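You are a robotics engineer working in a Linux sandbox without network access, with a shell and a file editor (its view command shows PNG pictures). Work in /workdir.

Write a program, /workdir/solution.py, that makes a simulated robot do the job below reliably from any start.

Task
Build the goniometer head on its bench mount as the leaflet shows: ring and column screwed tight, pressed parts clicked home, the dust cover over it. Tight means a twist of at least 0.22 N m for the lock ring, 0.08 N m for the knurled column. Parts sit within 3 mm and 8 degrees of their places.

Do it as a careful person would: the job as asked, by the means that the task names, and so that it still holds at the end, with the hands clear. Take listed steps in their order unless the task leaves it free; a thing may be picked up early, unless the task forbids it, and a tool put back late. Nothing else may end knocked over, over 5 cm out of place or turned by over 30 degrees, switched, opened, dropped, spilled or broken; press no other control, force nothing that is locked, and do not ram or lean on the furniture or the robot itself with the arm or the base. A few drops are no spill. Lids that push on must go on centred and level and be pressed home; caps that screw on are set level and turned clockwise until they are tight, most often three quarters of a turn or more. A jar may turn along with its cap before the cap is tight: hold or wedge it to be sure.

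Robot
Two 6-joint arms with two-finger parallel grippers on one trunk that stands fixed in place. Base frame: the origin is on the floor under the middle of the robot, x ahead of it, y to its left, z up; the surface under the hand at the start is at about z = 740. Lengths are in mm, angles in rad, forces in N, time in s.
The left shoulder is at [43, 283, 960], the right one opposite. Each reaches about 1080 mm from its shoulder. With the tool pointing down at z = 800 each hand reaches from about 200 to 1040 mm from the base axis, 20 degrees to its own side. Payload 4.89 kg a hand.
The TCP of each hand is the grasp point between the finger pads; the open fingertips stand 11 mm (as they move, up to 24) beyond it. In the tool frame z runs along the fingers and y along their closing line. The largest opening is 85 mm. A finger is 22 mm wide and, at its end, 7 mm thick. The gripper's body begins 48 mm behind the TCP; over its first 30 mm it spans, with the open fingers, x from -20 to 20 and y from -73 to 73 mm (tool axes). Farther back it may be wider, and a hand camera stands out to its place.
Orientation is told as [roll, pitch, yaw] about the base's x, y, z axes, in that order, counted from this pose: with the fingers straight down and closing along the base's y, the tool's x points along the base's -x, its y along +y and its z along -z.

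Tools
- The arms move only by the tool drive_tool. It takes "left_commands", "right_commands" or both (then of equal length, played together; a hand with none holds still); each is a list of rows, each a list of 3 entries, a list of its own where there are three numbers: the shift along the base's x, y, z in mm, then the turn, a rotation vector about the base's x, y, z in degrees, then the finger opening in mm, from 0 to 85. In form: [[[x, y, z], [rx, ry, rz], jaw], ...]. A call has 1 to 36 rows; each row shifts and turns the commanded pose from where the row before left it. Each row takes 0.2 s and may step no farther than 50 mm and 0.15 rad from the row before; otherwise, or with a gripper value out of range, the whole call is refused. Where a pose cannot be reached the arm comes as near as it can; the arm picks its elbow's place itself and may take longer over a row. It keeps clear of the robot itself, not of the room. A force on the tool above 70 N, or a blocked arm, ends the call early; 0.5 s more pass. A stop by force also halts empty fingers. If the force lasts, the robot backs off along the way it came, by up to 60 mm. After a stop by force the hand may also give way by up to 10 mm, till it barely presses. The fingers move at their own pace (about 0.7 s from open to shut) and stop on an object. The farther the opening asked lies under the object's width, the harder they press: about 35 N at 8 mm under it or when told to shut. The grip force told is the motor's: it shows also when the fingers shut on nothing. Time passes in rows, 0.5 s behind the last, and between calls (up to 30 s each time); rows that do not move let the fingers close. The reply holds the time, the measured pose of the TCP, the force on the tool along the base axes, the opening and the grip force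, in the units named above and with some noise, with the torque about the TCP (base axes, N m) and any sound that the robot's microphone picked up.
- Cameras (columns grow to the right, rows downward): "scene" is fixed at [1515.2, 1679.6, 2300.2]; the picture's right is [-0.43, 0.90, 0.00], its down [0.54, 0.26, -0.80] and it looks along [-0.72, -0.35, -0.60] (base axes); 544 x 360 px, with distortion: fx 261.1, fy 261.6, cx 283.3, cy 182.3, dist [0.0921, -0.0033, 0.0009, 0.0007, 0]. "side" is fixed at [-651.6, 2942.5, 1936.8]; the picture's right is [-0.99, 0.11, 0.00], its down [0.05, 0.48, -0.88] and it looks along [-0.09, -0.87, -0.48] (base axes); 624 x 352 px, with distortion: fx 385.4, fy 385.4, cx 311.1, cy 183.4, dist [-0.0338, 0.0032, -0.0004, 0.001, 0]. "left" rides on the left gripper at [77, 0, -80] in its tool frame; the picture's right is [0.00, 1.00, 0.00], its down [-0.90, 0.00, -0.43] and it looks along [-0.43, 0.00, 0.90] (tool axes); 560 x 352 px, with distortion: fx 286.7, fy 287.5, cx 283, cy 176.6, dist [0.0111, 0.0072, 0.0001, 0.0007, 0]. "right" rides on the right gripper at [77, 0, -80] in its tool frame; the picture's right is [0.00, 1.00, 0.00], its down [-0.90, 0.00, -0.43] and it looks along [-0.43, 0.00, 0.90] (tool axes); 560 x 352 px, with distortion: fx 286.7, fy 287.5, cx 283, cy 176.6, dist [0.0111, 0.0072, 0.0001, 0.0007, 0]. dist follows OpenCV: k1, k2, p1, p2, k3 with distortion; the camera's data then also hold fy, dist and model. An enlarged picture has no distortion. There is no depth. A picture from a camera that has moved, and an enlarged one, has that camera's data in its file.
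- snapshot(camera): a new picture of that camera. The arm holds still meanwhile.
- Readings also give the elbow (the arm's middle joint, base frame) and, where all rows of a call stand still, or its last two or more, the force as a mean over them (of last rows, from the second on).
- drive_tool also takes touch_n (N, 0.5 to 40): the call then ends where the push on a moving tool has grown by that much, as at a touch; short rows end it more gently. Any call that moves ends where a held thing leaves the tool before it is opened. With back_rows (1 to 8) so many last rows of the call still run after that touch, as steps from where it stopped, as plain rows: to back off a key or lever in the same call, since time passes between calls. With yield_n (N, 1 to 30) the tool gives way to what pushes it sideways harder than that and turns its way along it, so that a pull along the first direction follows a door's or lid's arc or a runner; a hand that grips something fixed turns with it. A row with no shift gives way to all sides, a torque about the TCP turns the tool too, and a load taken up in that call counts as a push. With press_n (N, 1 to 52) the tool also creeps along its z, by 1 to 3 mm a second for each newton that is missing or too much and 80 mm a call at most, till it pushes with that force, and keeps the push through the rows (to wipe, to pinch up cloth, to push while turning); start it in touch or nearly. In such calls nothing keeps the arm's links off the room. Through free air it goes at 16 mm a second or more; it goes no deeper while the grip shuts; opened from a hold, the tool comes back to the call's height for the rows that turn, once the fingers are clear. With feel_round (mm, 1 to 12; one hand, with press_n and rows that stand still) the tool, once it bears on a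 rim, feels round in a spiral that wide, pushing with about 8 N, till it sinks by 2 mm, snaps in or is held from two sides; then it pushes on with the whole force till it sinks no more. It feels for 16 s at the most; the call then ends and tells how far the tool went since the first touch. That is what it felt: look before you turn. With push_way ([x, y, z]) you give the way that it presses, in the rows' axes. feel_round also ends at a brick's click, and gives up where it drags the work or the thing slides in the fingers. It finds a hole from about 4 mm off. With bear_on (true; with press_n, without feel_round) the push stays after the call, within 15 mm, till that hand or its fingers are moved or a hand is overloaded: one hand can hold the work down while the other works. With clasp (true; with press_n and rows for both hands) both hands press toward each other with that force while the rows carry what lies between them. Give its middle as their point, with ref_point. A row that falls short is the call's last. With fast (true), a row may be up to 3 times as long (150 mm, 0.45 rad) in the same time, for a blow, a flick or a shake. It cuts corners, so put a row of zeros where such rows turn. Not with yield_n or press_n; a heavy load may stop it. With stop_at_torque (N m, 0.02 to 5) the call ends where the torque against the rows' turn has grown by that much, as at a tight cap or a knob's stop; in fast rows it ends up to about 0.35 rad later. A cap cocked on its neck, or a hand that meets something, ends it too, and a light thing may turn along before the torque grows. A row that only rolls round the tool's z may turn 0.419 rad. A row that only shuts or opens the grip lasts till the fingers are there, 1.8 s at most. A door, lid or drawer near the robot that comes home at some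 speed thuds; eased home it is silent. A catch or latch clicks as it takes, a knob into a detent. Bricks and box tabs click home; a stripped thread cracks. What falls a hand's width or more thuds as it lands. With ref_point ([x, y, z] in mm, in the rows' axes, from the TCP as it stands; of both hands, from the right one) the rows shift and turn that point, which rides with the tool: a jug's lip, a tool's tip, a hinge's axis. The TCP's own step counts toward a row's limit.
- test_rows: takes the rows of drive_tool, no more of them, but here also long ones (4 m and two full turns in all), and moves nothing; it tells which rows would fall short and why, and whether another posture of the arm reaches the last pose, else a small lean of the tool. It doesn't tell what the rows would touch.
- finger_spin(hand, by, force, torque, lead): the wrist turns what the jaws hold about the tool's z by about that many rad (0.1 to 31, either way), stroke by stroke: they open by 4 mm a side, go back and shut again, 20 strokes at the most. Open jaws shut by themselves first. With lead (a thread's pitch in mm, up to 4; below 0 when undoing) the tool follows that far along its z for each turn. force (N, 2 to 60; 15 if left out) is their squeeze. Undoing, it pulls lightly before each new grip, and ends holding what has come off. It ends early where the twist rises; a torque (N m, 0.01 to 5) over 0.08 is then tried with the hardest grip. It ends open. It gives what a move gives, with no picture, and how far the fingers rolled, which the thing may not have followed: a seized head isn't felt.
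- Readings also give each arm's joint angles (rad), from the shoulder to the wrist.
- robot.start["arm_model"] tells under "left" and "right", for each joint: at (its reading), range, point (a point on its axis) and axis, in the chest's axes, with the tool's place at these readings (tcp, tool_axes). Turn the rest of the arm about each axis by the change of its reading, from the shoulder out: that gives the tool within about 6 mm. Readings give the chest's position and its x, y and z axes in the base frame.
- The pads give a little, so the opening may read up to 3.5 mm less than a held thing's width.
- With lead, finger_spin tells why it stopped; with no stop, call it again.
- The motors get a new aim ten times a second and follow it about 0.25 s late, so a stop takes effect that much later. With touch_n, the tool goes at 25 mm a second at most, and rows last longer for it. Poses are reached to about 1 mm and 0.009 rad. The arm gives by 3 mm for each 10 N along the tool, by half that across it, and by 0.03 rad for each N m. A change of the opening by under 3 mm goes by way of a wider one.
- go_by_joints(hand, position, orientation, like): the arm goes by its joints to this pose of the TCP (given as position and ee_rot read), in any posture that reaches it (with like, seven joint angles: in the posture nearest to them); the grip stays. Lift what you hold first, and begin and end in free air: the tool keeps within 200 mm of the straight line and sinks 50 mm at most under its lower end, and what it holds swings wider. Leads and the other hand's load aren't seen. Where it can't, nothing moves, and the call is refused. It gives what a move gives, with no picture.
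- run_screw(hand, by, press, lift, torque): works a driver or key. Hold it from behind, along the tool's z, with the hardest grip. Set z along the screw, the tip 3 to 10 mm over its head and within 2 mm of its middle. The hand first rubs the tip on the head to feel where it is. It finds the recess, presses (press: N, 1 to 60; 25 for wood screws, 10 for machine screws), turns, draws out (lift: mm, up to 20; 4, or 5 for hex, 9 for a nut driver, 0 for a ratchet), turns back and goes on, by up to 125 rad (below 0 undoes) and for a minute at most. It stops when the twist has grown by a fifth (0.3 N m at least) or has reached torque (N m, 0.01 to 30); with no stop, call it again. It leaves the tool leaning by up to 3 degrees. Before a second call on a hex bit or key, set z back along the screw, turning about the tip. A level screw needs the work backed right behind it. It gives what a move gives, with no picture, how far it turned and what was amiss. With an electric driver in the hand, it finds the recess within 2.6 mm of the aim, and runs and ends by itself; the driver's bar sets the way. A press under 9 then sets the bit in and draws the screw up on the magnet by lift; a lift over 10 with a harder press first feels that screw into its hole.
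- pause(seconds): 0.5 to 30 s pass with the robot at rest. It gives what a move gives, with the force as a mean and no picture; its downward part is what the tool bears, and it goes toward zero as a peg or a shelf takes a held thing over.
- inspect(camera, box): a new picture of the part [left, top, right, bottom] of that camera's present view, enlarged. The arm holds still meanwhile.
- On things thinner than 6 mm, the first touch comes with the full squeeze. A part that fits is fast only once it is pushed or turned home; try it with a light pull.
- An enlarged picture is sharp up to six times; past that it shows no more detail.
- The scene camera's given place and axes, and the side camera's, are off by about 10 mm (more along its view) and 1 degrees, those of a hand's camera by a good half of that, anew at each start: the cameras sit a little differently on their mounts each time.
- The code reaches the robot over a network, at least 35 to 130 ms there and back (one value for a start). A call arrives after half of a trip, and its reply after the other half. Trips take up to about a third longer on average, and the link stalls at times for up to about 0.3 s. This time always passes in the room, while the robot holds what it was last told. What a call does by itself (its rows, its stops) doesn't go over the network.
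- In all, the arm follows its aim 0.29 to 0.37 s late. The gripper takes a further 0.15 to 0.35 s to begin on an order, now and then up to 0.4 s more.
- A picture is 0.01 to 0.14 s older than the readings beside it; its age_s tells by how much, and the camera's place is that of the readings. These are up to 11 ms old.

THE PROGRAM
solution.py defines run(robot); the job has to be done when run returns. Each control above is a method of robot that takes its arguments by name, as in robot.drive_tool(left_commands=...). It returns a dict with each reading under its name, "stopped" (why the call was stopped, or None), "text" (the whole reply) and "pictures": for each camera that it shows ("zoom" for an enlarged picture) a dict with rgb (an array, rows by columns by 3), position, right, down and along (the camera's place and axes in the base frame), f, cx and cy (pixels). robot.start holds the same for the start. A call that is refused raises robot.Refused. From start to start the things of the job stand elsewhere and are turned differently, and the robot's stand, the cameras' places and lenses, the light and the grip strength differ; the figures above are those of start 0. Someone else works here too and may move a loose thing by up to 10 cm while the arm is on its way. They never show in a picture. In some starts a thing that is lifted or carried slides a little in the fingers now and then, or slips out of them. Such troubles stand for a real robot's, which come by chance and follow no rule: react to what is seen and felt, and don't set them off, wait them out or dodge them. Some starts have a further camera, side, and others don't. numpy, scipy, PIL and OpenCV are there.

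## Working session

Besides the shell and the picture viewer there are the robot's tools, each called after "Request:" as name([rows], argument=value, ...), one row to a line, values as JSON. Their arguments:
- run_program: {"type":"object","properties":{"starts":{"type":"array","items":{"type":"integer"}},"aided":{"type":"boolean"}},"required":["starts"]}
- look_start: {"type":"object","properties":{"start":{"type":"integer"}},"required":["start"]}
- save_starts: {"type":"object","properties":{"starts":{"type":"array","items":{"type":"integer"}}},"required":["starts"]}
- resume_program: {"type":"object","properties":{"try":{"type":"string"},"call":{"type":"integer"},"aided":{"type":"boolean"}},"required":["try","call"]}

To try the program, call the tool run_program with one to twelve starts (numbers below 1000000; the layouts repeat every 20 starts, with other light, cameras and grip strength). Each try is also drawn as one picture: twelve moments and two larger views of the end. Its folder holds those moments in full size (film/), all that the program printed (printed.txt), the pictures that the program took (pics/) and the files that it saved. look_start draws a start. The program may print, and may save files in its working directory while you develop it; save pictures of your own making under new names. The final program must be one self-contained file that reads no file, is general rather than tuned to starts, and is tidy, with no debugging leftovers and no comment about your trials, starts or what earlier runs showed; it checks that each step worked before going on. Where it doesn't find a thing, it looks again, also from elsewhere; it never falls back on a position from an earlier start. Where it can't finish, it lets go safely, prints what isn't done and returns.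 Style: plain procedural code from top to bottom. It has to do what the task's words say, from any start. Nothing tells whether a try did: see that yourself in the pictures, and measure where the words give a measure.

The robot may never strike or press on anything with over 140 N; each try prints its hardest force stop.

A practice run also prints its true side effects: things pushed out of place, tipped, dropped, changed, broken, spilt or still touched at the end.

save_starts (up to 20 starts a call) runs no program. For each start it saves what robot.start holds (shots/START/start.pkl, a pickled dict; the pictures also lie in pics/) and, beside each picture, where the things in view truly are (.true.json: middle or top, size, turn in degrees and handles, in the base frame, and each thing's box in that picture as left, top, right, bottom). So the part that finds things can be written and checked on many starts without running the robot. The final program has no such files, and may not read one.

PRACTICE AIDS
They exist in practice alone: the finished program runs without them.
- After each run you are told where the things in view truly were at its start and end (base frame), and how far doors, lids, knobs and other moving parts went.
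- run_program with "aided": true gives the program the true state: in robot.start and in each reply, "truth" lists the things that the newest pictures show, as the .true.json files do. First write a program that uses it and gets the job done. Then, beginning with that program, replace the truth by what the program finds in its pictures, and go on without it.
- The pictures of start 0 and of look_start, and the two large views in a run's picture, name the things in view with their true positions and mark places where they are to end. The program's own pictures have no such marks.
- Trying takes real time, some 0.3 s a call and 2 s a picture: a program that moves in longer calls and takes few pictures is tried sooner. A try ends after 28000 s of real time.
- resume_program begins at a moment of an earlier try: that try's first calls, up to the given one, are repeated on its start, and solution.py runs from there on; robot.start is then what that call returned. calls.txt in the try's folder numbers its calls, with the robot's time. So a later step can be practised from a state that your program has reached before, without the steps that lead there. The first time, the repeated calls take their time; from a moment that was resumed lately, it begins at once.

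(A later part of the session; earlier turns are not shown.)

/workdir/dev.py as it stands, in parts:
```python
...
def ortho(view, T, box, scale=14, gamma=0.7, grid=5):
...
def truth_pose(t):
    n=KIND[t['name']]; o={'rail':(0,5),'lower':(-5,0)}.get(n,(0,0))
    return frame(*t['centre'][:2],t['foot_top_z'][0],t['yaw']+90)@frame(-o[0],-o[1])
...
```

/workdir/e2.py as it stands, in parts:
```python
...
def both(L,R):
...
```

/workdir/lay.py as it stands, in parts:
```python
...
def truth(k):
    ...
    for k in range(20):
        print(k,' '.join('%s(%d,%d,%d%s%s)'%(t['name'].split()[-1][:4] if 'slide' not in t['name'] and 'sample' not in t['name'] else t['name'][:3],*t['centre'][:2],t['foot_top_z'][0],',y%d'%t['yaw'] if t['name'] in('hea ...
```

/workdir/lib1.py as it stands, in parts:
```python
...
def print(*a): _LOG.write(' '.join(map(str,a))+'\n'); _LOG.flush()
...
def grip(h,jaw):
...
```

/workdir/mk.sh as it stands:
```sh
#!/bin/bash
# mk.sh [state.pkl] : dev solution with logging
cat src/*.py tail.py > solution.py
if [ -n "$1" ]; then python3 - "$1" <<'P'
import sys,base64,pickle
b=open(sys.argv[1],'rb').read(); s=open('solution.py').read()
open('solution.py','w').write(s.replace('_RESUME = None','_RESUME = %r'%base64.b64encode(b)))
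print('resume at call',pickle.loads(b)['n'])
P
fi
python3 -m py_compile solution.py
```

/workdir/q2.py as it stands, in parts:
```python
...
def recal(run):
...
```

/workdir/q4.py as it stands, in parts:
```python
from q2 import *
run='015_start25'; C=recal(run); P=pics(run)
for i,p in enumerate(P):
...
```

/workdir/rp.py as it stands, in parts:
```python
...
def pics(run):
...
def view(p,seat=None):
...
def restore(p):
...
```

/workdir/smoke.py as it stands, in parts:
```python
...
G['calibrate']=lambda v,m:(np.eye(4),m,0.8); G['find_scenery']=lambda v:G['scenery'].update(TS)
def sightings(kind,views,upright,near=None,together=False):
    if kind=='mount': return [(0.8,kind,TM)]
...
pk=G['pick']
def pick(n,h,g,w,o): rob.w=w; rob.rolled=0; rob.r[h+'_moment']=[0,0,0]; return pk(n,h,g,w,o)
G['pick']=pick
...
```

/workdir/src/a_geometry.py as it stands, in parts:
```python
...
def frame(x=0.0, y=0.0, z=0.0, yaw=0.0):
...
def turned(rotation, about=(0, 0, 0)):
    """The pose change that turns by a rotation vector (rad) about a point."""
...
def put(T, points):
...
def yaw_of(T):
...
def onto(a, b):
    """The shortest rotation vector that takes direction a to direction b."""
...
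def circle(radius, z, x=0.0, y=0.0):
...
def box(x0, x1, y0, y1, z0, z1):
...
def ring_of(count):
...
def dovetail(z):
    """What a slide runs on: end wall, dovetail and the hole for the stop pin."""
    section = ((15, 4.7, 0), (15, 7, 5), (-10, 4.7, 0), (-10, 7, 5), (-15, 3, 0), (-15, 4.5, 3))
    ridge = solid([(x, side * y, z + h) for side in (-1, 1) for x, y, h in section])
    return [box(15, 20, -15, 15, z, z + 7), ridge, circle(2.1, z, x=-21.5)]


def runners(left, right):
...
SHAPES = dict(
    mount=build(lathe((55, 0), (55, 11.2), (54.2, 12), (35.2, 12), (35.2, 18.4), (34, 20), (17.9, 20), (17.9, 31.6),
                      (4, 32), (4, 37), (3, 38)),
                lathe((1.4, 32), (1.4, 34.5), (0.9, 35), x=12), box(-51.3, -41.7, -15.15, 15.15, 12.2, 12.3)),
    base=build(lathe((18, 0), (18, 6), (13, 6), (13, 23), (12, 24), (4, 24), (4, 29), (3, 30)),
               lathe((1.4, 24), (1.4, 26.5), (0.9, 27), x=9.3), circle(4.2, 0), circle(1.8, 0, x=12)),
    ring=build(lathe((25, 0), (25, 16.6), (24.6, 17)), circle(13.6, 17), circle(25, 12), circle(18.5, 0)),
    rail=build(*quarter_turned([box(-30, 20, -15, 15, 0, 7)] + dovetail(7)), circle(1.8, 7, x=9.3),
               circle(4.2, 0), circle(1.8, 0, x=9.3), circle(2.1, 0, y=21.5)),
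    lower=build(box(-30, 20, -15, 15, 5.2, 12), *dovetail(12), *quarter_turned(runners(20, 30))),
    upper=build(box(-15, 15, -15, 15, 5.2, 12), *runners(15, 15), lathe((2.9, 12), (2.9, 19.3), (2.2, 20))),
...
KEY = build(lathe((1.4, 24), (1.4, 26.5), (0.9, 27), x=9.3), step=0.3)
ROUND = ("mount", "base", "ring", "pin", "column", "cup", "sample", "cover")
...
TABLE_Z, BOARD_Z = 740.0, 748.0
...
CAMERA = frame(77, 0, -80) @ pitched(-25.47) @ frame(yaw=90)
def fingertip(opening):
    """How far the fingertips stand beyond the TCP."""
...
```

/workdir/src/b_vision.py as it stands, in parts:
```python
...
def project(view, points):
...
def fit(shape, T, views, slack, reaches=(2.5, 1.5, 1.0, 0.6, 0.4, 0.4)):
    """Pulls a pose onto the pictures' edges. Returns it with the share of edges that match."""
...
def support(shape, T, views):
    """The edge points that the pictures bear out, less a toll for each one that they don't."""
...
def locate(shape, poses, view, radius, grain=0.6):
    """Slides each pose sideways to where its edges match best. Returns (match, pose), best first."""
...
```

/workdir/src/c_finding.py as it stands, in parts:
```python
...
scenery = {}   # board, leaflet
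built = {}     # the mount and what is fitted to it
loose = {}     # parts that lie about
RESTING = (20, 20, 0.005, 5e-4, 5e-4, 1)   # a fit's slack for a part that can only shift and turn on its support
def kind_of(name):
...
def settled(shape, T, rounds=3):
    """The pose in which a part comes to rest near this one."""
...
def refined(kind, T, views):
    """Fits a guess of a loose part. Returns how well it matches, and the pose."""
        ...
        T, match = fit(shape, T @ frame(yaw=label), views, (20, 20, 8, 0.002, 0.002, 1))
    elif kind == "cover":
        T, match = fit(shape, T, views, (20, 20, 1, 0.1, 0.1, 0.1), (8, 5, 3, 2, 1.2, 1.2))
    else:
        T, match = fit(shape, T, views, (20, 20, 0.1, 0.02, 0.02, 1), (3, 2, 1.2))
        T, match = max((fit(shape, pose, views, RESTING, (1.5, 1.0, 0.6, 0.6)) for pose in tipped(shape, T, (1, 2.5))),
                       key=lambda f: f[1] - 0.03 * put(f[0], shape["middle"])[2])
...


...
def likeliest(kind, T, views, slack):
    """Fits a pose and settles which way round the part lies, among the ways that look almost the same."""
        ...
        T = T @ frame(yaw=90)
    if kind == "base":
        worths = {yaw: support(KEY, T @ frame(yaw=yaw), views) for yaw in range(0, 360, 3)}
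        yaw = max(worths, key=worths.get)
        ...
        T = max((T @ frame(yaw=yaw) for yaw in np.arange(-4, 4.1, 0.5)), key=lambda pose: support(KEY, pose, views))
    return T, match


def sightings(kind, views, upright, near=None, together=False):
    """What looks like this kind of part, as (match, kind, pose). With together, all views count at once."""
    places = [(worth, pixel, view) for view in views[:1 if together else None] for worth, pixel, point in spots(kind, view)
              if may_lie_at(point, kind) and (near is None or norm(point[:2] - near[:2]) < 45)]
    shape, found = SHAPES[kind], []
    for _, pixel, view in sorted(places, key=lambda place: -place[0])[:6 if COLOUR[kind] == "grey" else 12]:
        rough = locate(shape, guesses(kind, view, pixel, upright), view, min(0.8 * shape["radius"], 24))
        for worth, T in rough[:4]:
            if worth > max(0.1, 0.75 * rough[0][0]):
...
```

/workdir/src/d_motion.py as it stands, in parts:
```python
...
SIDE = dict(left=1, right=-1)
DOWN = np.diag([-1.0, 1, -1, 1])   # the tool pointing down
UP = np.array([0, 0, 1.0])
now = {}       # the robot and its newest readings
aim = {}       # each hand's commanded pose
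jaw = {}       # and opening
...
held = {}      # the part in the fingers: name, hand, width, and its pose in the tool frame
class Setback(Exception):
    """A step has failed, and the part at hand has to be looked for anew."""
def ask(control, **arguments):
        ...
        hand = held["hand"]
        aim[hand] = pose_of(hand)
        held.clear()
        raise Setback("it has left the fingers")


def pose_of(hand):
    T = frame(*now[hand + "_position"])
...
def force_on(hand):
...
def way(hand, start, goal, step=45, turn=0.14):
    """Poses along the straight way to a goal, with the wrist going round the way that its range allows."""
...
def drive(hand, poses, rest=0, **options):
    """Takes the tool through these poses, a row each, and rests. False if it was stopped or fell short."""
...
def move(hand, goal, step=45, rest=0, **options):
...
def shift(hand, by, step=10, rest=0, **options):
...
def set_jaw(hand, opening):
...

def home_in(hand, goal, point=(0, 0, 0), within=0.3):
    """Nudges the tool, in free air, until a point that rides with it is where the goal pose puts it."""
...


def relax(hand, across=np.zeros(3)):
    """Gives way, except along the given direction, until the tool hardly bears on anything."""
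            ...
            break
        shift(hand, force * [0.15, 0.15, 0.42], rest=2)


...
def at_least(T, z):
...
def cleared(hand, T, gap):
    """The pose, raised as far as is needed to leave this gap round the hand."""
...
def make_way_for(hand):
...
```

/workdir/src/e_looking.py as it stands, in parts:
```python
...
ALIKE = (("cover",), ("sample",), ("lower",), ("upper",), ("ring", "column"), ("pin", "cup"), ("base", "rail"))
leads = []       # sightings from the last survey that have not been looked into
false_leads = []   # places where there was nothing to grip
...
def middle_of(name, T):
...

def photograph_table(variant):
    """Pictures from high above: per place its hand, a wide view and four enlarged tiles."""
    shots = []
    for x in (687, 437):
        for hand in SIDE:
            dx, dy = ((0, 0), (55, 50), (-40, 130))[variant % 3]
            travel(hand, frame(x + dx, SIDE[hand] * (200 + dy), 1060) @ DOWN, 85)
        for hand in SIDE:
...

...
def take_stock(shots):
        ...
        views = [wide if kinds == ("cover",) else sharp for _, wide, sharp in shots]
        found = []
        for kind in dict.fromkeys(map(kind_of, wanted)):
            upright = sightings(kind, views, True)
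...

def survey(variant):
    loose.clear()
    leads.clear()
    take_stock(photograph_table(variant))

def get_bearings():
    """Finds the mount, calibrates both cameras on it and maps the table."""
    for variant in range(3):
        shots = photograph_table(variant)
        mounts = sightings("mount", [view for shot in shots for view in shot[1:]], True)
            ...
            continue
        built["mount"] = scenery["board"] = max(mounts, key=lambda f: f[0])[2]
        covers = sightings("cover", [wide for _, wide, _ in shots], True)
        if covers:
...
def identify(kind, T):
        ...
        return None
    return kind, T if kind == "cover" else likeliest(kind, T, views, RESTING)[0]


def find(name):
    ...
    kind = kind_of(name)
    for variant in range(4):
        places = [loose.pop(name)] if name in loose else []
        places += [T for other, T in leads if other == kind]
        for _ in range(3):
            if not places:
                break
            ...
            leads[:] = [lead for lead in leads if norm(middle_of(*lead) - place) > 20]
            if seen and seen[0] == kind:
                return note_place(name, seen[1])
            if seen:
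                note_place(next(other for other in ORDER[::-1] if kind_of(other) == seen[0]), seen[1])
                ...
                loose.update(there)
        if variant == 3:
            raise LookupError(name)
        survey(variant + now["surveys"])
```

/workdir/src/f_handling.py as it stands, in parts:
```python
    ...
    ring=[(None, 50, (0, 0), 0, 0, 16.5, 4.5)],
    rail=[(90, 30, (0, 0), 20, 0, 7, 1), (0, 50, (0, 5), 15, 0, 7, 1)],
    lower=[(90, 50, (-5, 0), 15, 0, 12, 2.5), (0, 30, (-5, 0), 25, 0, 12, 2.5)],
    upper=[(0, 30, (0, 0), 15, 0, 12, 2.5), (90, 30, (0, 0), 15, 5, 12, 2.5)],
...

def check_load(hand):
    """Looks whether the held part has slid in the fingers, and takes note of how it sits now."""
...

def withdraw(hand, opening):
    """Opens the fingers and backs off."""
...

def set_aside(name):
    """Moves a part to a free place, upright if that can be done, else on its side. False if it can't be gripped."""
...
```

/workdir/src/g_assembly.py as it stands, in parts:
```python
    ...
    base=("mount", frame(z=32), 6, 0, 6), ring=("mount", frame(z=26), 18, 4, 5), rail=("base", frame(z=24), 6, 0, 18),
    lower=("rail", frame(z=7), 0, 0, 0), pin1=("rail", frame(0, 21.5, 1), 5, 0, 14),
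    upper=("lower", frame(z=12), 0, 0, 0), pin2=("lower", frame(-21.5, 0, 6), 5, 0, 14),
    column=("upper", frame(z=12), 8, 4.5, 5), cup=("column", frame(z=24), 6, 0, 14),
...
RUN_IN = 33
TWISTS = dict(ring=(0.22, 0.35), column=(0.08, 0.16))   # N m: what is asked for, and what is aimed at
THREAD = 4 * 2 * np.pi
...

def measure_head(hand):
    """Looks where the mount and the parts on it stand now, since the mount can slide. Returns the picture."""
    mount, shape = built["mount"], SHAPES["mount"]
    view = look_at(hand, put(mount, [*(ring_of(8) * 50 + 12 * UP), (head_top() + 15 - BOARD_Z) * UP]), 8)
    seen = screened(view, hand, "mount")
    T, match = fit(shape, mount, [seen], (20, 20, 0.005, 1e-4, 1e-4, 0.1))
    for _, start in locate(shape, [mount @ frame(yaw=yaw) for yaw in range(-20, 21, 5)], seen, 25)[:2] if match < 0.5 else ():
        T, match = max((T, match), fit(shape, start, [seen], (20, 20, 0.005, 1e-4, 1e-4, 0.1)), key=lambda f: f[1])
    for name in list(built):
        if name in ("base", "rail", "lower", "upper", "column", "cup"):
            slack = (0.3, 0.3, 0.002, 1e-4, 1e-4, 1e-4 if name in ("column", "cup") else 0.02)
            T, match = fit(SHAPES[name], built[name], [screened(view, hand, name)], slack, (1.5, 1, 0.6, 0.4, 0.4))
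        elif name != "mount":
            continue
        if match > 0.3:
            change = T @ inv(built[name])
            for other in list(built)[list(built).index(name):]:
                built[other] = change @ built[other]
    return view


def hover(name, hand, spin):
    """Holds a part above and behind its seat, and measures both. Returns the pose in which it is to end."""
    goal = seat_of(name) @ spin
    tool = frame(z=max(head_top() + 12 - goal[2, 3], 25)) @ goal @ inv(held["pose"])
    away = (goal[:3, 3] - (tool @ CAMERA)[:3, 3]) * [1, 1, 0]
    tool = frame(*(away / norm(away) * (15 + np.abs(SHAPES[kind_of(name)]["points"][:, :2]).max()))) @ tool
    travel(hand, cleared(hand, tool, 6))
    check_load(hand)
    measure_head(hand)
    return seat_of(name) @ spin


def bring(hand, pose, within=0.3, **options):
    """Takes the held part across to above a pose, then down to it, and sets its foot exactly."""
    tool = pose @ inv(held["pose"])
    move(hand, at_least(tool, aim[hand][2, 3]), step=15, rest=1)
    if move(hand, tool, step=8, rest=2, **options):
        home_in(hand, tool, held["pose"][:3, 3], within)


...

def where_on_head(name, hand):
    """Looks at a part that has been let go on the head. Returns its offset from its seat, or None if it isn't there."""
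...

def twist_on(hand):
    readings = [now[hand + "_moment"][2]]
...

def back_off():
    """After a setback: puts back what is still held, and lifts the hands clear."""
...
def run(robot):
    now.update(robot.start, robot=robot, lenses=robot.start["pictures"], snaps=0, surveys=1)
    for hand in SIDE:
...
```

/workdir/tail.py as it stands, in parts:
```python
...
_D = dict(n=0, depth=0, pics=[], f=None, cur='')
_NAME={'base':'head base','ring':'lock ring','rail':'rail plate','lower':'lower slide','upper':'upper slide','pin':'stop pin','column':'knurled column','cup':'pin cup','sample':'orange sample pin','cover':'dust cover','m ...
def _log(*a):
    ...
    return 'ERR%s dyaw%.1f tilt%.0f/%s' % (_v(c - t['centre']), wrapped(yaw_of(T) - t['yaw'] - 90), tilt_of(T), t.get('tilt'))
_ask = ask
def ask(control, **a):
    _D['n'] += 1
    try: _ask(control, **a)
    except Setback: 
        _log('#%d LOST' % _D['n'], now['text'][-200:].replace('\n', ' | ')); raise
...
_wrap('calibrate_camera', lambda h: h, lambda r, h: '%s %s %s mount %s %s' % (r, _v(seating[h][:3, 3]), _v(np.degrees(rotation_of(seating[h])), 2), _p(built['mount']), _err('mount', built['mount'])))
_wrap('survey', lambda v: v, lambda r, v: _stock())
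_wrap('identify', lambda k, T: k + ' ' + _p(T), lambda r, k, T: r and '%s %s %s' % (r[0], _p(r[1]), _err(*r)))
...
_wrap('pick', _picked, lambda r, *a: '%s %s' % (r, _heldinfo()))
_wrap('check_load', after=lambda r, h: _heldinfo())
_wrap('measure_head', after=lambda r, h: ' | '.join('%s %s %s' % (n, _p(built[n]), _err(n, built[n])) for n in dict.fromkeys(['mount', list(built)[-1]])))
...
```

View /workdir/v/a.png

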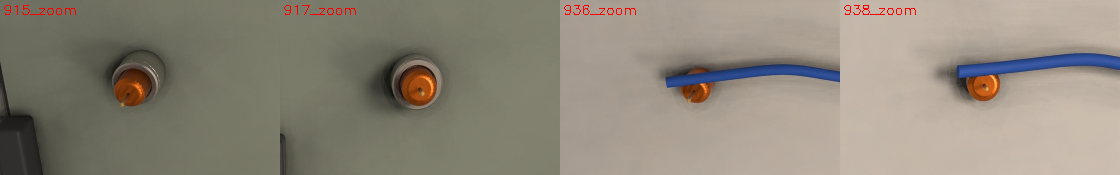

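```bash
cd /workdir && python3 - <<'E'
from rp import *
import re
seen=set()
for p in pics('015_start25'):
    T={t['name']:t for t in p['truth'] or []}
    if 'bench mount' in T and 'rail plate' in T and T['rail plate']['centre'][2]>805 and T['rail plate']['centre'][2]<812:
        m=T['bench mount']; s=' '.join('%s%s'%(n[:3],tuple(np.subtract(T[n]['centre'],m['centre'])[:2].astype(int).tolist())) for n in ('rail plate','lower slide','upper slide') if n in T and norm(np.subtract(T[n]['centre'],m['centre'])[:2])<7)+' %s y%d'%(m['centre'][:2],T['rail plate']['yaw'])
        if s not in seen: seen.add(s); print(s)
for n in ('rail plate','lower slide'): print({k:v for k,v in T.items()} .get(n))
for f in sorted(glob.glob('runs/01[0-2]*/log.txt')):
    L=open(f).read().split('\n'); g=lambda n:[re.search(r'\[([^]]*)\]',l).group(1) for l in L if 'T '+n in l][-1:]
    print(f[5:16],[g(n) for n in ('bench mount','head base','rail plate','lower slide','upper slide')])
import lay
print([(t['name'],t['size']) for t in lay.truth(19) if 'rail' in t['name'] or 'slide' in t['name']])
E
```

```text
rai(0, 4) [618.0, -31.0] y-92
rai(0, 4) [618.0, -32.0] y-91
rai(0, 4) [617.0, -32.0] y-91
rai(0, 4) [617.0, -33.0] y-91
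rai(0, 4) [621.0, -35.0] y-95
rai(0, 4) [621.0, -36.0] y-95
rai(1, 4) [620.0, -36.0] y-95
rai(1, 4) [620.0, -37.0] y-95
rai(0, 4) low(-4, 0) [620.0, -37.0] y-95
rai(1, 4) low(-4, 0) [621.0, -35.0] y-97
rai(1, 3) low(-3, 0) upp(1, -1) [621.0, -35.0] y-97
rai(1, 3) low(-4, 0) upp(1, -1) [622.0, -35.0] y-97
rai(1, 3) low(-4, 0) upp(1, 0) [622.0, -35.0] y-97
rai(1, 3) low(-4, 0) upp(0, -1) [622.0, -35.0] y-97
rai(1, 4) low(-4, 1) upp(0, 1) [622.0, -36.0] y-97
rai(1, 4) low(-4, 1) upp(0, 0) [622.0, -36.0] y-97
{'name': 'rail plate', 'centre': [623.0, -32.0, 811.0], 'size': [50.0, 30.0, 14.0], 'yaw': -97.0, 'tilt': 0, 'foot_top_z': [804.0, 818.0]}
{'name': 'lower slide', 'centre': [618.0, -35.0, 821.0], 'size': [30.0, 50.0, 19.0], 'yaw': -99.0, 'tilt': 0, 'foot_top_z': [811.0, 830.0]}
012_start39 [['612.0, -45.0, 767.0'], ['613.0, -45.0, 795.0'], ['613.0, -41.0, 811.0'], ['609.0, -45.0, 821.0'], ['601.0, -45.0, 833.0']]
012_start59 [['613.0, -43.0, 767.0'], ['613.0, -43.0, 795.0'], ['613.0, -39.0, 811.0'], ['609.0, -42.0, 821.0'], ['613.0, -43.0, 833.0']]
012_start79 [['612.0, -45.0, 769.0'], ['613.0, -45.0, 795.0'], ['613.0, -42.0, 812.0'], ['608.0, -45.0, 821.0'], ['613.0, -45.0, 833.0']]
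[('lower slide', [30.0, 50.0, 19.0]), ('upper slide', [30.0, 30.0, 20.0]), ('rail plate', [50.0, 30.0, 14.0])]
```

```bash
cd /workdir && cat > q6.py <<'E'
from q2 import *
run='015_start25'; C=recal(run); P={p['n']:p for p in pics(run)}
ims=[]
for n,name,zs in ((588,'rail',(63,70)),(666,'lower',(75,82))):
    p=P[n]; restore(p); v=view(p,C[p['hand']]); m=built['mount']
    M=fit(SHAPES['mount'],frame(*m[:2,3],748,yaw_of(m)),[v],(20,20,0.005,1e-4,1e-4,0.1))[0]
    y=yaw_of(built[name])
    for z in zs: ims.append(ortho(v,frame(*M[:2,3],748+z,y),(-32,24,-24,32),scale=10))
cv2.imwrite('v/a.png',np.vstack([np.hstack(ims[:2]),np.hstack(ims[2:])]))
E
python3 q6.py
```

```text
(no output)
```

View /workdir/v/a.png

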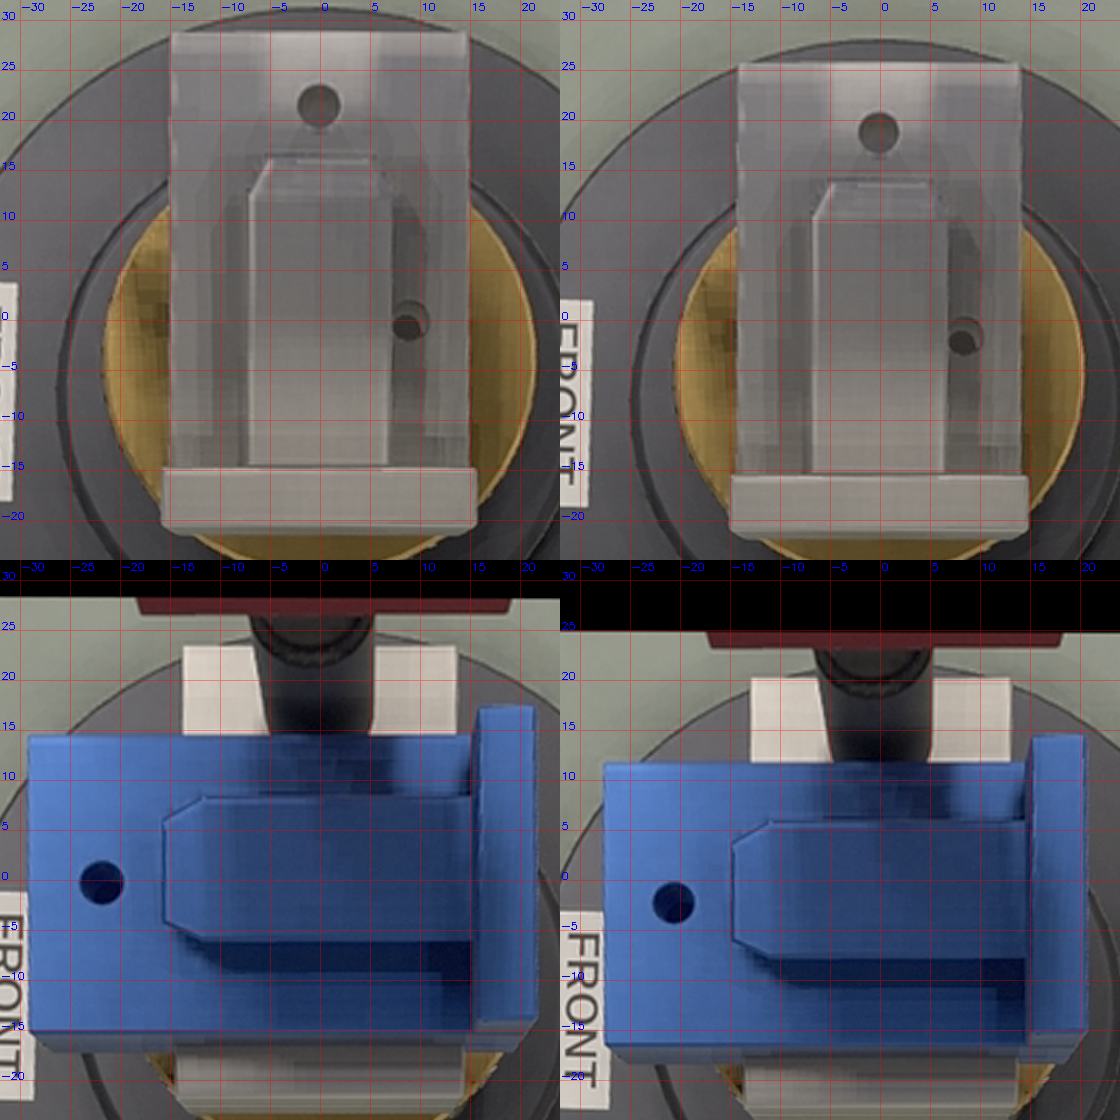

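```bash
cd /workdir && python3 - <<'E'
def sub(f,*pairs):
    s=open(f).read()
    for a,b in pairs:
        assert s.count(a)==1,(f,a,s.count(a)); s=s.replace(a,b)
    open(f,'w').write(s)
def block(f,start,end,new):
    s=open(f).read(); a=s.index(start); b=s.index(end,a) if end else len(s)
    open(f,'w').write(s[:a]+new+s[b:])
open('ed.py','w').write('''def sub(f,*pairs):
    s=open(f).read()
    for a,b in pairs:
        assert s.count(a)==1,(f,a,s.count(a)); s=s.replace(a,b)
    open(f,'w').write(s)
def block(f,start,end,new):
    s=open(f).read(); a=s.index(start); b=s.index(end,a) if end else len(s)
    open(f,'w').write(s[:a]+new+s[b:])
A,B,C,D,E,F,G=['/workdir/src/%s.py'%n for n in 'a_geometry b_vision c_finding d_motion e_looking f_handling g_assembly'.split()]
''')
exec(open('ed.py').read())
sub(A,("((15, 4.7, 0), (15, 7, 5),","((15.3, 4.7, 0), (15.3, 7, 5),"),("[box(15, 20, -15, 15, z, z + 7), ridge, circle(2.1, z, x=-21.5)]","[box(15.3, 20.6, -15, 15, z, z + 7), ridge, circle(2.1, z, x=-21.6)]"),
 ("box(-30, 20, -15, 15, 0, 7)","box(-29.1, 20.6, -15, 15, 0, 7)"),("circle(2.1, 0, y=21.5)","circle(2.1, 0, y=21.6)"),("box(-30, 20, -15, 15, 5.2, 12)","box(-29.1, 20.6, -15, 15, 5.2, 12)"),("runners(20, 30)","runners(20.6, 29.1)"))
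sub('dev.py',("{'rail':(0,5),'lower':(-5,0)}","{'rail':(0,4.25),'lower':(-4.25,0)}"))

block(C,'    if kind == "base":\n        worths','def sightings','''    return T, match


def keyed(T, views):
    """The base's pose, turned to where the views show its key."""
    for turns in (range(0, 360, 3), np.arange(-4, 4.1, 0.5)):
        T = max((T @ frame(yaw=yaw) for yaw in turns), key=lambda pose: support(KEY, pose, views))
    return T


''')

sub(D,('UP = np.array([0, 0, 1.0])\n','UP = np.array([0, 0, 1.0])\nGIVE = np.array([0.15, 0.15, 0.42])   # mm that the arm gives for each newton\n'),
('''            aim[hand] = pose_of(hand)
            return False
    aim[hand] = pose_of(hand) if "press_n" in options else poses[-1]
''','''            aim[hand] = pose_of(hand)
            return False
    aim[hand], felt = poses[-1], frame(*(-force_on(hand) * GIVE)) @ pose_of(hand)
    if "press_n" in options or rest > 1 and norm(felt[:3, 3] - aim[hand][:3, 3]) > 2.2:
        aim[hand] = felt
'''),
('force * [0.15, 0.15, 0.42]','force * GIVE'))
block(D,'def home_in','def relax','''def home_in(hand, goal, point=(0, 0, 0), within=0.4):
    """Nudges the tool, in free air, until a point that rides with it is where the goal pose puts it."""
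    for attempt in range(4):
        error = put(goal, point) - put(pose_of(hand), point)
        if norm(error * [1, 1, 0.4]) < within + 0.1 * attempt or norm(force_on(hand)) > 4:
            break
        shift(hand, error * 0.7, rest=2)
    aim[hand] = frame(*(put(pose_of(hand), point) - put(goal, point))) @ goal


''')

sub(E,('''        built["mount"] = scenery["board"] = max(mounts, key=lambda f: f[0])[2]
''','''        T = max(mounts, key=lambda f: f[0])[2]
        built["mount"] = scenery["board"] = frame(*T[:2, 3], BOARD_Z, yaw_of(T))
'''),
('''    found = []
    for other in next(''','''    match, pose = refined(kind, locate(SHAPES[kind], [T], views[0], 10)[0][1], views)
    found = [(0.9 * match, kind, pose)]
    for other in next('''),
('''    return kind, T if kind == "cover" else likeliest(kind, T, views, RESTING)[0]
''','''    if kind == "cover":
        return kind, T
    T = likeliest(kind, T, views, RESTING)[0]
    return kind, keyed(T, views) if kind == "base" else T
'''),
('''            if seen and seen[0] == kind:
''','''            if seen and seen[0] == kind:
                leads[:] = [lead for lead in leads if lead[0] != kind or name == "pin1"]
'''),
('''        survey(variant + now["surveys"])''','''        survey()'''),
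('''def survey(variant):
    loose.clear()
    leads.clear()
    take_stock(photograph_table(variant))''','''def survey():
    shots = photograph_table()
    loose.clear()
    leads.clear()
    take_stock(shots)'''),
('def photograph_table(variant):','def photograph_table():'),
('''    shots = []
    for x in (687, 437):
        for hand in SIDE:
            dx, dy = ((0, 0), (55, 50), (-40, 130))[variant % 3]
''','''    shots, (dx, dy) = [], next(VANTAGES)
    for x in (687, 437):
        for hand in SIDE:
'''),
('''    for variant in range(3):
        shots = photograph_table(variant)''','''    for _ in range(3):
        shots = photograph_table()'''),
('leads = []  ','VANTAGES = itertools.cycle(((0, 0), (55, 50), (0, 0), (-40, 130)))   # each survey looks from other places\nleads = []  '),
('for variant in range(4):\n        places','for surveys in range(4):\n        places'),('if variant == 3:','if surveys == 3:'))

sub(F,('rail=[(90, 30, (0, 0), 20, 0, 7, 1), (0, 50, (0, 5), 15, 0, 7, 1)]','rail=[(90, 30, (0, 0), 20, 0, 7, 1), (0, 49.7, (0, 4.25), 15, 0, 7, 1)]'),
('lower=[(90, 50, (-5, 0), 15, 0, 12, 2.5), (0, 30, (-5, 0), 25, 0, 12, 2.5)]','lower=[(90, 49.7, (-4.25, 0), 15, 0, 12, 2.5), (0, 30, (-4.25, 0), 24, 0, 12, 2.5)]'))
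block(F,'def check_load','def withdraw','''def has_slid(hand):
    """Looks whether the held part has slid in the fingers, and takes note of how far up or down."""
    shape, view, (before, shown) = SHAPES[kind_of(held["name"])], load_view(hand), held["looks"]
    middle, down = put(before, shape["middle"]), -pose_of(hand)[2, :3]
    slid = [frame(*(down * far)) @ turned([0, pitch, 0], middle) @ before for far in (-5, 0, 5, 10) for pitch in (-0.2, 0, 0.2)]
    tries = [fit(shape, T, [view], IN_FINGERS) for T in [before] + [T for _, T in locate(shape, slid, view, 9, 0.3)[:3]]]
    looks, match = max(tries, key=lambda f: f[1] + 0.1 * (f is tries[0]))
    moved = project(view, put(looks, shape["points"])) - project(view, put(before, shape["points"]))
    per_mm = project(view, middle + down) - project(view, middle)
    if norm(moved, axis=1).mean() * norm(middle - view["T"][:3, 3]) / view["f"] < 0.7:
        return match < 0.5 * shown
    far = np.clip(moved.mean(0) @ per_mm / (per_mm @ per_mm), -12, 12)
    held.update(pose=frame(*(down * far)) @ held["pose"], looks=(looks, match))
    return True


''')
block(F,'def pick','def set_aside','''def unspun(kind, T, like):
    """A round part's pose without the turn about its own axis that a fit has left to chance."""
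    return T @ frame(yaw=-yaw_of(inv(like) @ T)) if kind in ROUND else T


def pick(name, hand, grip, width, opening):
    """Grips a part and lifts it. False, with the hand empty, if it lies another way round than it seemed."""
    kind, planned = kind_of(name), loose[name]
    shape, tall = SHAPES[kind], kind == "cover"
    make_way_for(hand)
    travel(hand, planned @ grip @ frame(z=-40), opening)
    view = look_at(hand, put(planned, shape["points"]), 10)
    T, match = likeliest(kind, planned, [view], RESTING)
    if match < (0.2 if tall else 0.4) or norm(middle_of(kind, T) - middle_of(kind, planned)) > 4:
        raise Setback("it is not where it was")
    if T[:3, 2] @ planned[:3, 2] < 0.9 or kind not in ROUND and abs(yaw_of(inv(planned) @ T)) > 20:
        loose[name] = T
        return False
    T = loose[name] = unspun(kind, T, planned)

    tool = T @ grip
    move(hand, tool @ frame(z=-14), step=15, rest=2)
    home_in(hand, tool @ frame(z=-14), (0, 0, 20), 0.7)
    if not move(hand, aim[hand] @ frame(z=14), step=4, rest=2, touch_n=4):
        if put(inv(tool), pose_of(hand)[:3, 3])[2] < -3:
            raise Setback("the fingers met something")
        move(hand, aim[hand] @ frame(z=-0.7), rest=2)
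    set_jaw(hand, 0)
    if not -4 < now[hand + "_opening"] - width < 2.5:
        false_leads.extend([middle_of(name, T)] * (now[hand + "_opening"] < 3))
        withdraw(hand, opening)
        raise Setback("the fingers did not close on it")

    # The fingers have lined the part up between them; only its place along the pads has to be seen.
    guess = inv(pose_of(hand)) @ T
    guess = turned(onto(guess[:3, :3] @ grip[:3, 1], [0, 1, 0]), put(guess, grip[:3, 3])) @ guess
    guess = frame(y=-put(guess, grip[:3, 3])[1]) @ guess
    held.update(name=name, hand=hand, width=width, pose=guess, origin=T)
    view = load_view(hand)
    pose, match = fit(shape, guess, [view], (2, 1, 0.002, 1e-4, 0.05 if tall else 1e-4, 1e-4), (1.5, 1, 0.6, 0.4, 0.4))
    if match > 0.3:
        held["pose"] = pose
    held["looks"] = fit(shape, held["pose"], [view], IN_FINGERS)
    del loose[name]
    shift(hand, 24 * UP, step=6)
    return True


def put_down(hand, goal):
    """Sets the held part down gently in this pose and lets go of it."""
    name = held["name"]
    travel(hand, frame(z=25) @ goal @ inv(held["pose"]))
    has_slid(hand)
    move(hand, frame(z=12) @ goal @ inv(held["pose"]), step=8, rest=1)
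    shift(hand, -16 * UP, step=2, rest=2, touch_n=2.5)
    relax(hand)
    loose[name] = settled(SHAPES[kind_of(name)], pose_of(hand) @ held["pose"])
    withdraw(hand, held["width"] + 7)


''')

sub(G,('frame(0, 21.5, 1)','frame(0, 21.6, 1)'),('frame(-21.5, 0, 6)','frame(-21.6, 0, 6)'),('(0.22, 0.35), column=(0.08, 0.16)','(0.22, 0.33), column=(0.08, 0.14)'),(', snaps=0, surveys=1)',', snaps=0)'))
block(G,'def measure_head','def where_on_head','''def measure_head(hand):
    """Looks where the mount stands now, since it can slide, and how the rail is turned on it. Returns the picture."""
    mount, shape, slack = built["mount"], SHAPES["mount"], (20, 20, 0.002, 1e-4, 1e-4, 0.1)
    view = look_at(hand, put(mount, [*(ring_of(8) * 50 + 12 * UP), (head_top() + 15 - BOARD_Z) * UP]), 8)
    seen = screened(view, hand, "mount")
    T, match = fit(shape, mount, [seen], slack)
    for _, start in locate(shape, [mount @ frame(yaw=yaw) for yaw in range(-20, 21, 5)], seen, 25)[:2] if match < 0.5 else ():
        T, match = max((T, match), fit(shape, start, [seen], slack), key=lambda f: f[1])
    if match > 0.3:
        for name in built:
            built[name] = frame(*T[:2, 3], BOARD_Z, yaw_of(T)) @ inv(mount) @ built[name]
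    turns, weights = [0.0], [0.02]
    for name in {"rail", "lower", "upper"} & set(built):
        T, match = fit(SHAPES[name], built[name], [screened(view, hand, name)], slack)
        turns.append(yaw_of(T @ inv(built[name])))
        weights.append(max(match - 0.33, 0))
    for name in list(built)[3:]:
        built[name] = turned(np.radians(np.average(turns, weights=weights)) * UP, built["mount"][:3, 3]) @ built[name]
    return view


def hover(name, hand, spin):
    """Holds a part above and behind its seat, and looks at both. Returns the pose in which it is to end."""
    goal = seat_of(name) @ spin
    tool = frame(z=max(head_top() + 14 - goal[2, 3], 25)) @ goal @ inv(held["pose"])
    away = (goal[:3, 3] - (tool @ CAMERA)[:3, 3]) * [1, 1, 0]
    tool = frame(*(away / norm(away) * (15 + np.abs(SHAPES[kind_of(name)]["points"][:, :2]).max()))) @ tool
    travel(hand, cleared(hand, tool, 6))
    if has_slid(hand):
        raise Setback("it has slid in the fingers")
    measure_head(hand)
    return seat_of(name) @ spin


def bring(hand, pose, within=0.4):
    """Takes the held part across to above a pose, then down to it, and sets its foot exactly."""
    tool = pose @ inv(held["pose"])
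    move(hand, at_least(tool, aim[hand][2, 3]), step=15, rest=1)
    if move(hand, tool, step=5, rest=2, touch_n=4):
        home_in(hand, tool, held["pose"][:3, 3], within)


def short_of(hand, goal):
    """Where the held part's foot is, counted from the goal."""
    return put(pose_of(hand) @ held["pose"], (0, 0, 0)) - goal[:3, 3]


def press(hand, force, poses=(), **options):
    """Presses down until the tool sinks no more or something snaps in."""
    snaps = now["snaps"]
    for _ in range(4):
        before = now[hand + "_position"][2]
        drive(hand, poses, 0 if poses else 8, press_n=force, push_way=[0, 0, -1], **options)
        if poses or options or now["snaps"] > snaps or force_on(hand)[2] > 0.7 * force or before - now[hand + "_position"][2] < 0.5:
            break


def insert(name, hand, spin):
    """Lowers a part onto its peg, thread or recess and presses it home. True once it is there."""
    _, _, entry, rest, push = SEATS[name]
    snaps, slack = now["snaps"], 3 if name == "cover" else 1.4
    for _ in range(2):
        goal = hover(name, hand, spin)
        if kind_of(name) == "pin":
            away = (goal[:3, 3] - built["mount"][:3, 3]) * [1, 1, 0]
            bring(hand, frame(*(1.0 * away / norm(away) + 15 * UP)) @ goal, 0.7)
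            shift(hand, -6 * UP, step=2, touch_n=3)
        bring(hand, frame(z=entry + 3 - rest) @ goal)
        shift(hand, -(short_of(hand, goal)[2] + 1.5) * UP, step=5 if name == "cover" else 2, rest=2, touch_n=3)
        for remedy in ("press", "feel", 5, -10, 15, -20, "feel"):
            height = short_of(hand, goal)[2]
            if now["snaps"] > snaps or height < slack and (remedy != "press" or name not in CLICKING):
                break
            if remedy == "press":
                press(hand, push)
            elif remedy == "feel" and not (name == "base" and height < 4.2):
                press(hand, max(push, 9), feel_round=2.5)
            elif remedy != "feel" and name in ("base", "rail") and height < 4.8:
                wiggle = turned(np.radians(remedy) * UP, goal[:3, 3]) @ aim[hand]
                press(hand, push, way(hand, aim[hand], wiggle, 1, 0.02), stop_at_torque=0.15)
        relax(hand)
        if now["snaps"] > snaps:
            return True
        has_slid(hand)
        if short_of(hand, goal)[2] < slack:
            return True
        shift(hand, (entry + 9 - rest - short_of(hand, goal)[2]) * UP, step=4)
    return False


def slide_on(name, hand, spin):
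    """Sets a slide down in front of its dovetail and pushes it along to the wall. True once it is there."""
    for attempt in range(2):
        goal = hover(name, hand, spin)
        run = seat_of(name)[:3, :3] @ RUNS[name]
        start = frame(*(-RUN_IN * run)) @ goal
        bring(hand, frame(z=4) @ start)
        shift(hand, -(short_of(hand, goal)[2] + 1.5) * UP, step=1, rest=2, touch_n=2.5)
        relax(hand)
        for left in (29, 26, 22, 15, 8, 3, 1.5, 0, -1, -2, -3):
            shift(hand, (-short_of(hand, goal) @ run - left) * run, step=3, rest=3)
            if -force_on(hand) @ run > (4.5 if short_of(hand, goal) @ run > -1.5 else 7):
                break
            relax(hand, across=run)
        relax(hand)
        if short_of(hand, goal) @ run > -4:
            return True
        shift(hand, -(short_of(hand, start) @ run + 1) * run, step=3)
    return False


''')
block(G,'def twist_on','def back_off','''def tighten(name, hand, room):
    """Turns on in small steps while the twist rises. Returns how far it went, and whether the twist is enough."""
    (least, wanted), twists = TWISTS[name], [0.0, 0.0]
    for steps in range(1, min(17, int(room / 0.05))):
        roll(hand, 0.05, 0.05)
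        twists.append(now[hand + "_moment"][2])
        if np.mean(twists[-3:]) > wanted or steps > 10 and np.mean(twists[-6:]) > 1.2 * least:
            return steps * 0.05, True
        if steps > 5 and np.mean(twists[-4:]) < 0.4 * least:
            break
    return (len(twists) - 2) * 0.05, False


def screw_tight(name, hand, height):
    """Turns the ring or the column down its thread, stroke by stroke. True once it takes the twist that is asked for."""
    (_, width, _, _, _, _, tips), seat = GRIPS[name][0], seat_of(name)
    left = THREAD if height > 3 else 0.0   # the turn (rad) that is sure to be still to go
    level = seat[2, 3] + tips + fingertip(width)
    tool = frame(*seat[:2, 3], level + height, yaw_of(aim[hand] @ DOWN)) @ DOWN
    travel(hand, frame(z=30) @ tool, width + 10, rest=0, lowest=830)
    move(hand, tool, step=5, rest=2, touch_n=4)
    tight = False
    for _ in range(10):
        roll(hand, SIDE[hand] * now[hand + "_joint angles"][6] - 2.88, 0.41, rest=2)
        home_in(hand, frame(*seat[:2, 3], level + max(height, 0), yaw_of(aim[hand] @ DOWN)) @ DOWN, within=0.5)
        set_jaw(hand, 0)
        if abs(now[hand + "_opening"] - width) > 4:
            break
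        room = 5.7
        while room > 0.5 and not tight:
            quick = left > 2.5
            angle, free = roll(hand, min(room, left - 2) if quick else room, 0.41 if quick else 0.05, lead=1,
                               stop_at_torque=0.4 * TWISTS[name][1] + 0.05)
            if not free:
                further, tight = tighten(name, hand, room - angle)
                angle += further
            left, room, height = left - angle, room - angle, height - angle / (2 * np.pi)
        if tight:
            break
        set_jaw(hand, width + 10)
    withdraw(hand, width + 10)
    return tight


def make_fast(name, hand, clicked):
    """Checks a part that has been let go on the head, and does what is left: pushing, pressing or screwing."""
    fast = name not in TWISTS and (clicked or name not in CLICKING)
    for _ in range(4):
        offset = where_on_head(name, hand)
        if offset is None:
            break
        if fast and (-offset @ RUNS[name] < 0.9 if name in RUNS else offset[2] < (5 if name == "cover" else 2.2)):
            return True
        if name in TWISTS:
            fast = screw_tight(name, hand, offset[2])
        elif name in RUNS or name in CLICKING:
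            nudge_home(name, hand, offset)
            fast = True
    return False


def gap_between(name, other):
    return norm(loose[name][:2, 3] - loose[other][:2, 3]) - min(SHAPES[kind_of(name)]["radius"], 100)


def make_room_for(name):
    """Sets a part, or else its nearest neighbour, aside where it can be gripped."""
    if not set_aside(name):
        neighbour = min(set(loose) - {name}, key=lambda other: gap_between(other, name), default=None)
        if neighbour is None:
            raise LookupError(f"no way to grip the {name}")
        find(neighbour)
        set_aside(neighbour)


def fit_on(name):
    """Finds a part, carries it to the head and makes it fast there. True once that is seen to be so."""
    sure = False
    for _ in range(9):
        hand, snaps = None, now["snaps"]
        try:
            if name in TWISTS and "cover" in loose and norm((loose["cover"] - built["mount"])[:2, 3]) < 150:
                find("cover")
                set_aside("cover")
            if not sure:
                find(name)
            sure, chosen = False, plan(name, seat_goals(name)) or plan(name, seat_goals(name), 0.4)
            if chosen is None:
                make_room_for(name)
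            elif pick(name, *chosen[:4]):
                hand, spin = chosen[0], inv(seat_of(name)) @ chosen[4]
                if not (slide_on if name in RUNS else insert)(name, hand, spin):
                    raise Setback("it would not go home")
                withdraw(hand, held["width"] + 7)
            else:
                sure = True
        except Setback as why:
            print(f"{name}: {why}")
            back_off()
        if hand and name not in loose and make_fast(name, hand, now["snaps"] > snaps):
            built[name] = seat_of(name)
            return True
    return False


''')
sub('tail.py',("_wrap('check_load', after=lambda r, h: _heldinfo())","_wrap('has_slid', after=lambda r, h: '%s %s' % (r, _heldinfo()))"),("_wrap('survey', lambda v: v, lambda r, v: _stock())","_wrap('survey', after=lambda r: _stock())"),
("    _D['n'] += 1\n","    _D['n'] += 1\n    if now['clock'] > _LIMIT: raise RuntimeError('dev time limit')\n"),("_ask = ask\n","_ask = ask\n_LIMIT = 1150\n"))
s=open('tail.py').read().replace("'check_load'","'has_slid'"); open('tail.py','w').write(s)
E
./mk.sh; export OMP_NUM_THREADS=1 OPENBLAS_NUM_THREADS=1; python3 smoke.py 19; tail -3 /tmp/smoke/log.txt
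python3 - <<'E'
import lay,numpy as np
o=[]
for k in range(20):
    T={t['name']:t for t in lay.truth(k)}
    o.append(int(np.linalg.norm(np.subtract(T['dust cover']['centre'],T['bench mount']['centre'])[:2])))
print(o)
E
```

```text
The head is built and covered.
#410 t386 l1 d[0.0 0.0 0.0] r[0 0 0] j85  > [430.0 420.0 1060.0]  F[0.3 -0.7 0.0] Mz0.00 op85.0/0 
#411 t387 r2 d[0.0 0.0 75.0] r[0 0 0] j85  > [610.0 -30.0 1040.0]  F[1.2 -0.1 0.3] Mz0.00 op85.0/0 
END t387 calls 411
[345, 342, 237, 284, 298, 245, 194, 232, 325, 352, 216, 208, 225, 377, 310, 246, 379, 256, 304, 178]Traceback (most recent call last):
  File "<stdin>", line 59, in <module>
  File "<string>", line 4, in sub
AssertionError: ('/workdir/src/e_looking.py', 'leads = []  ', 2)
```

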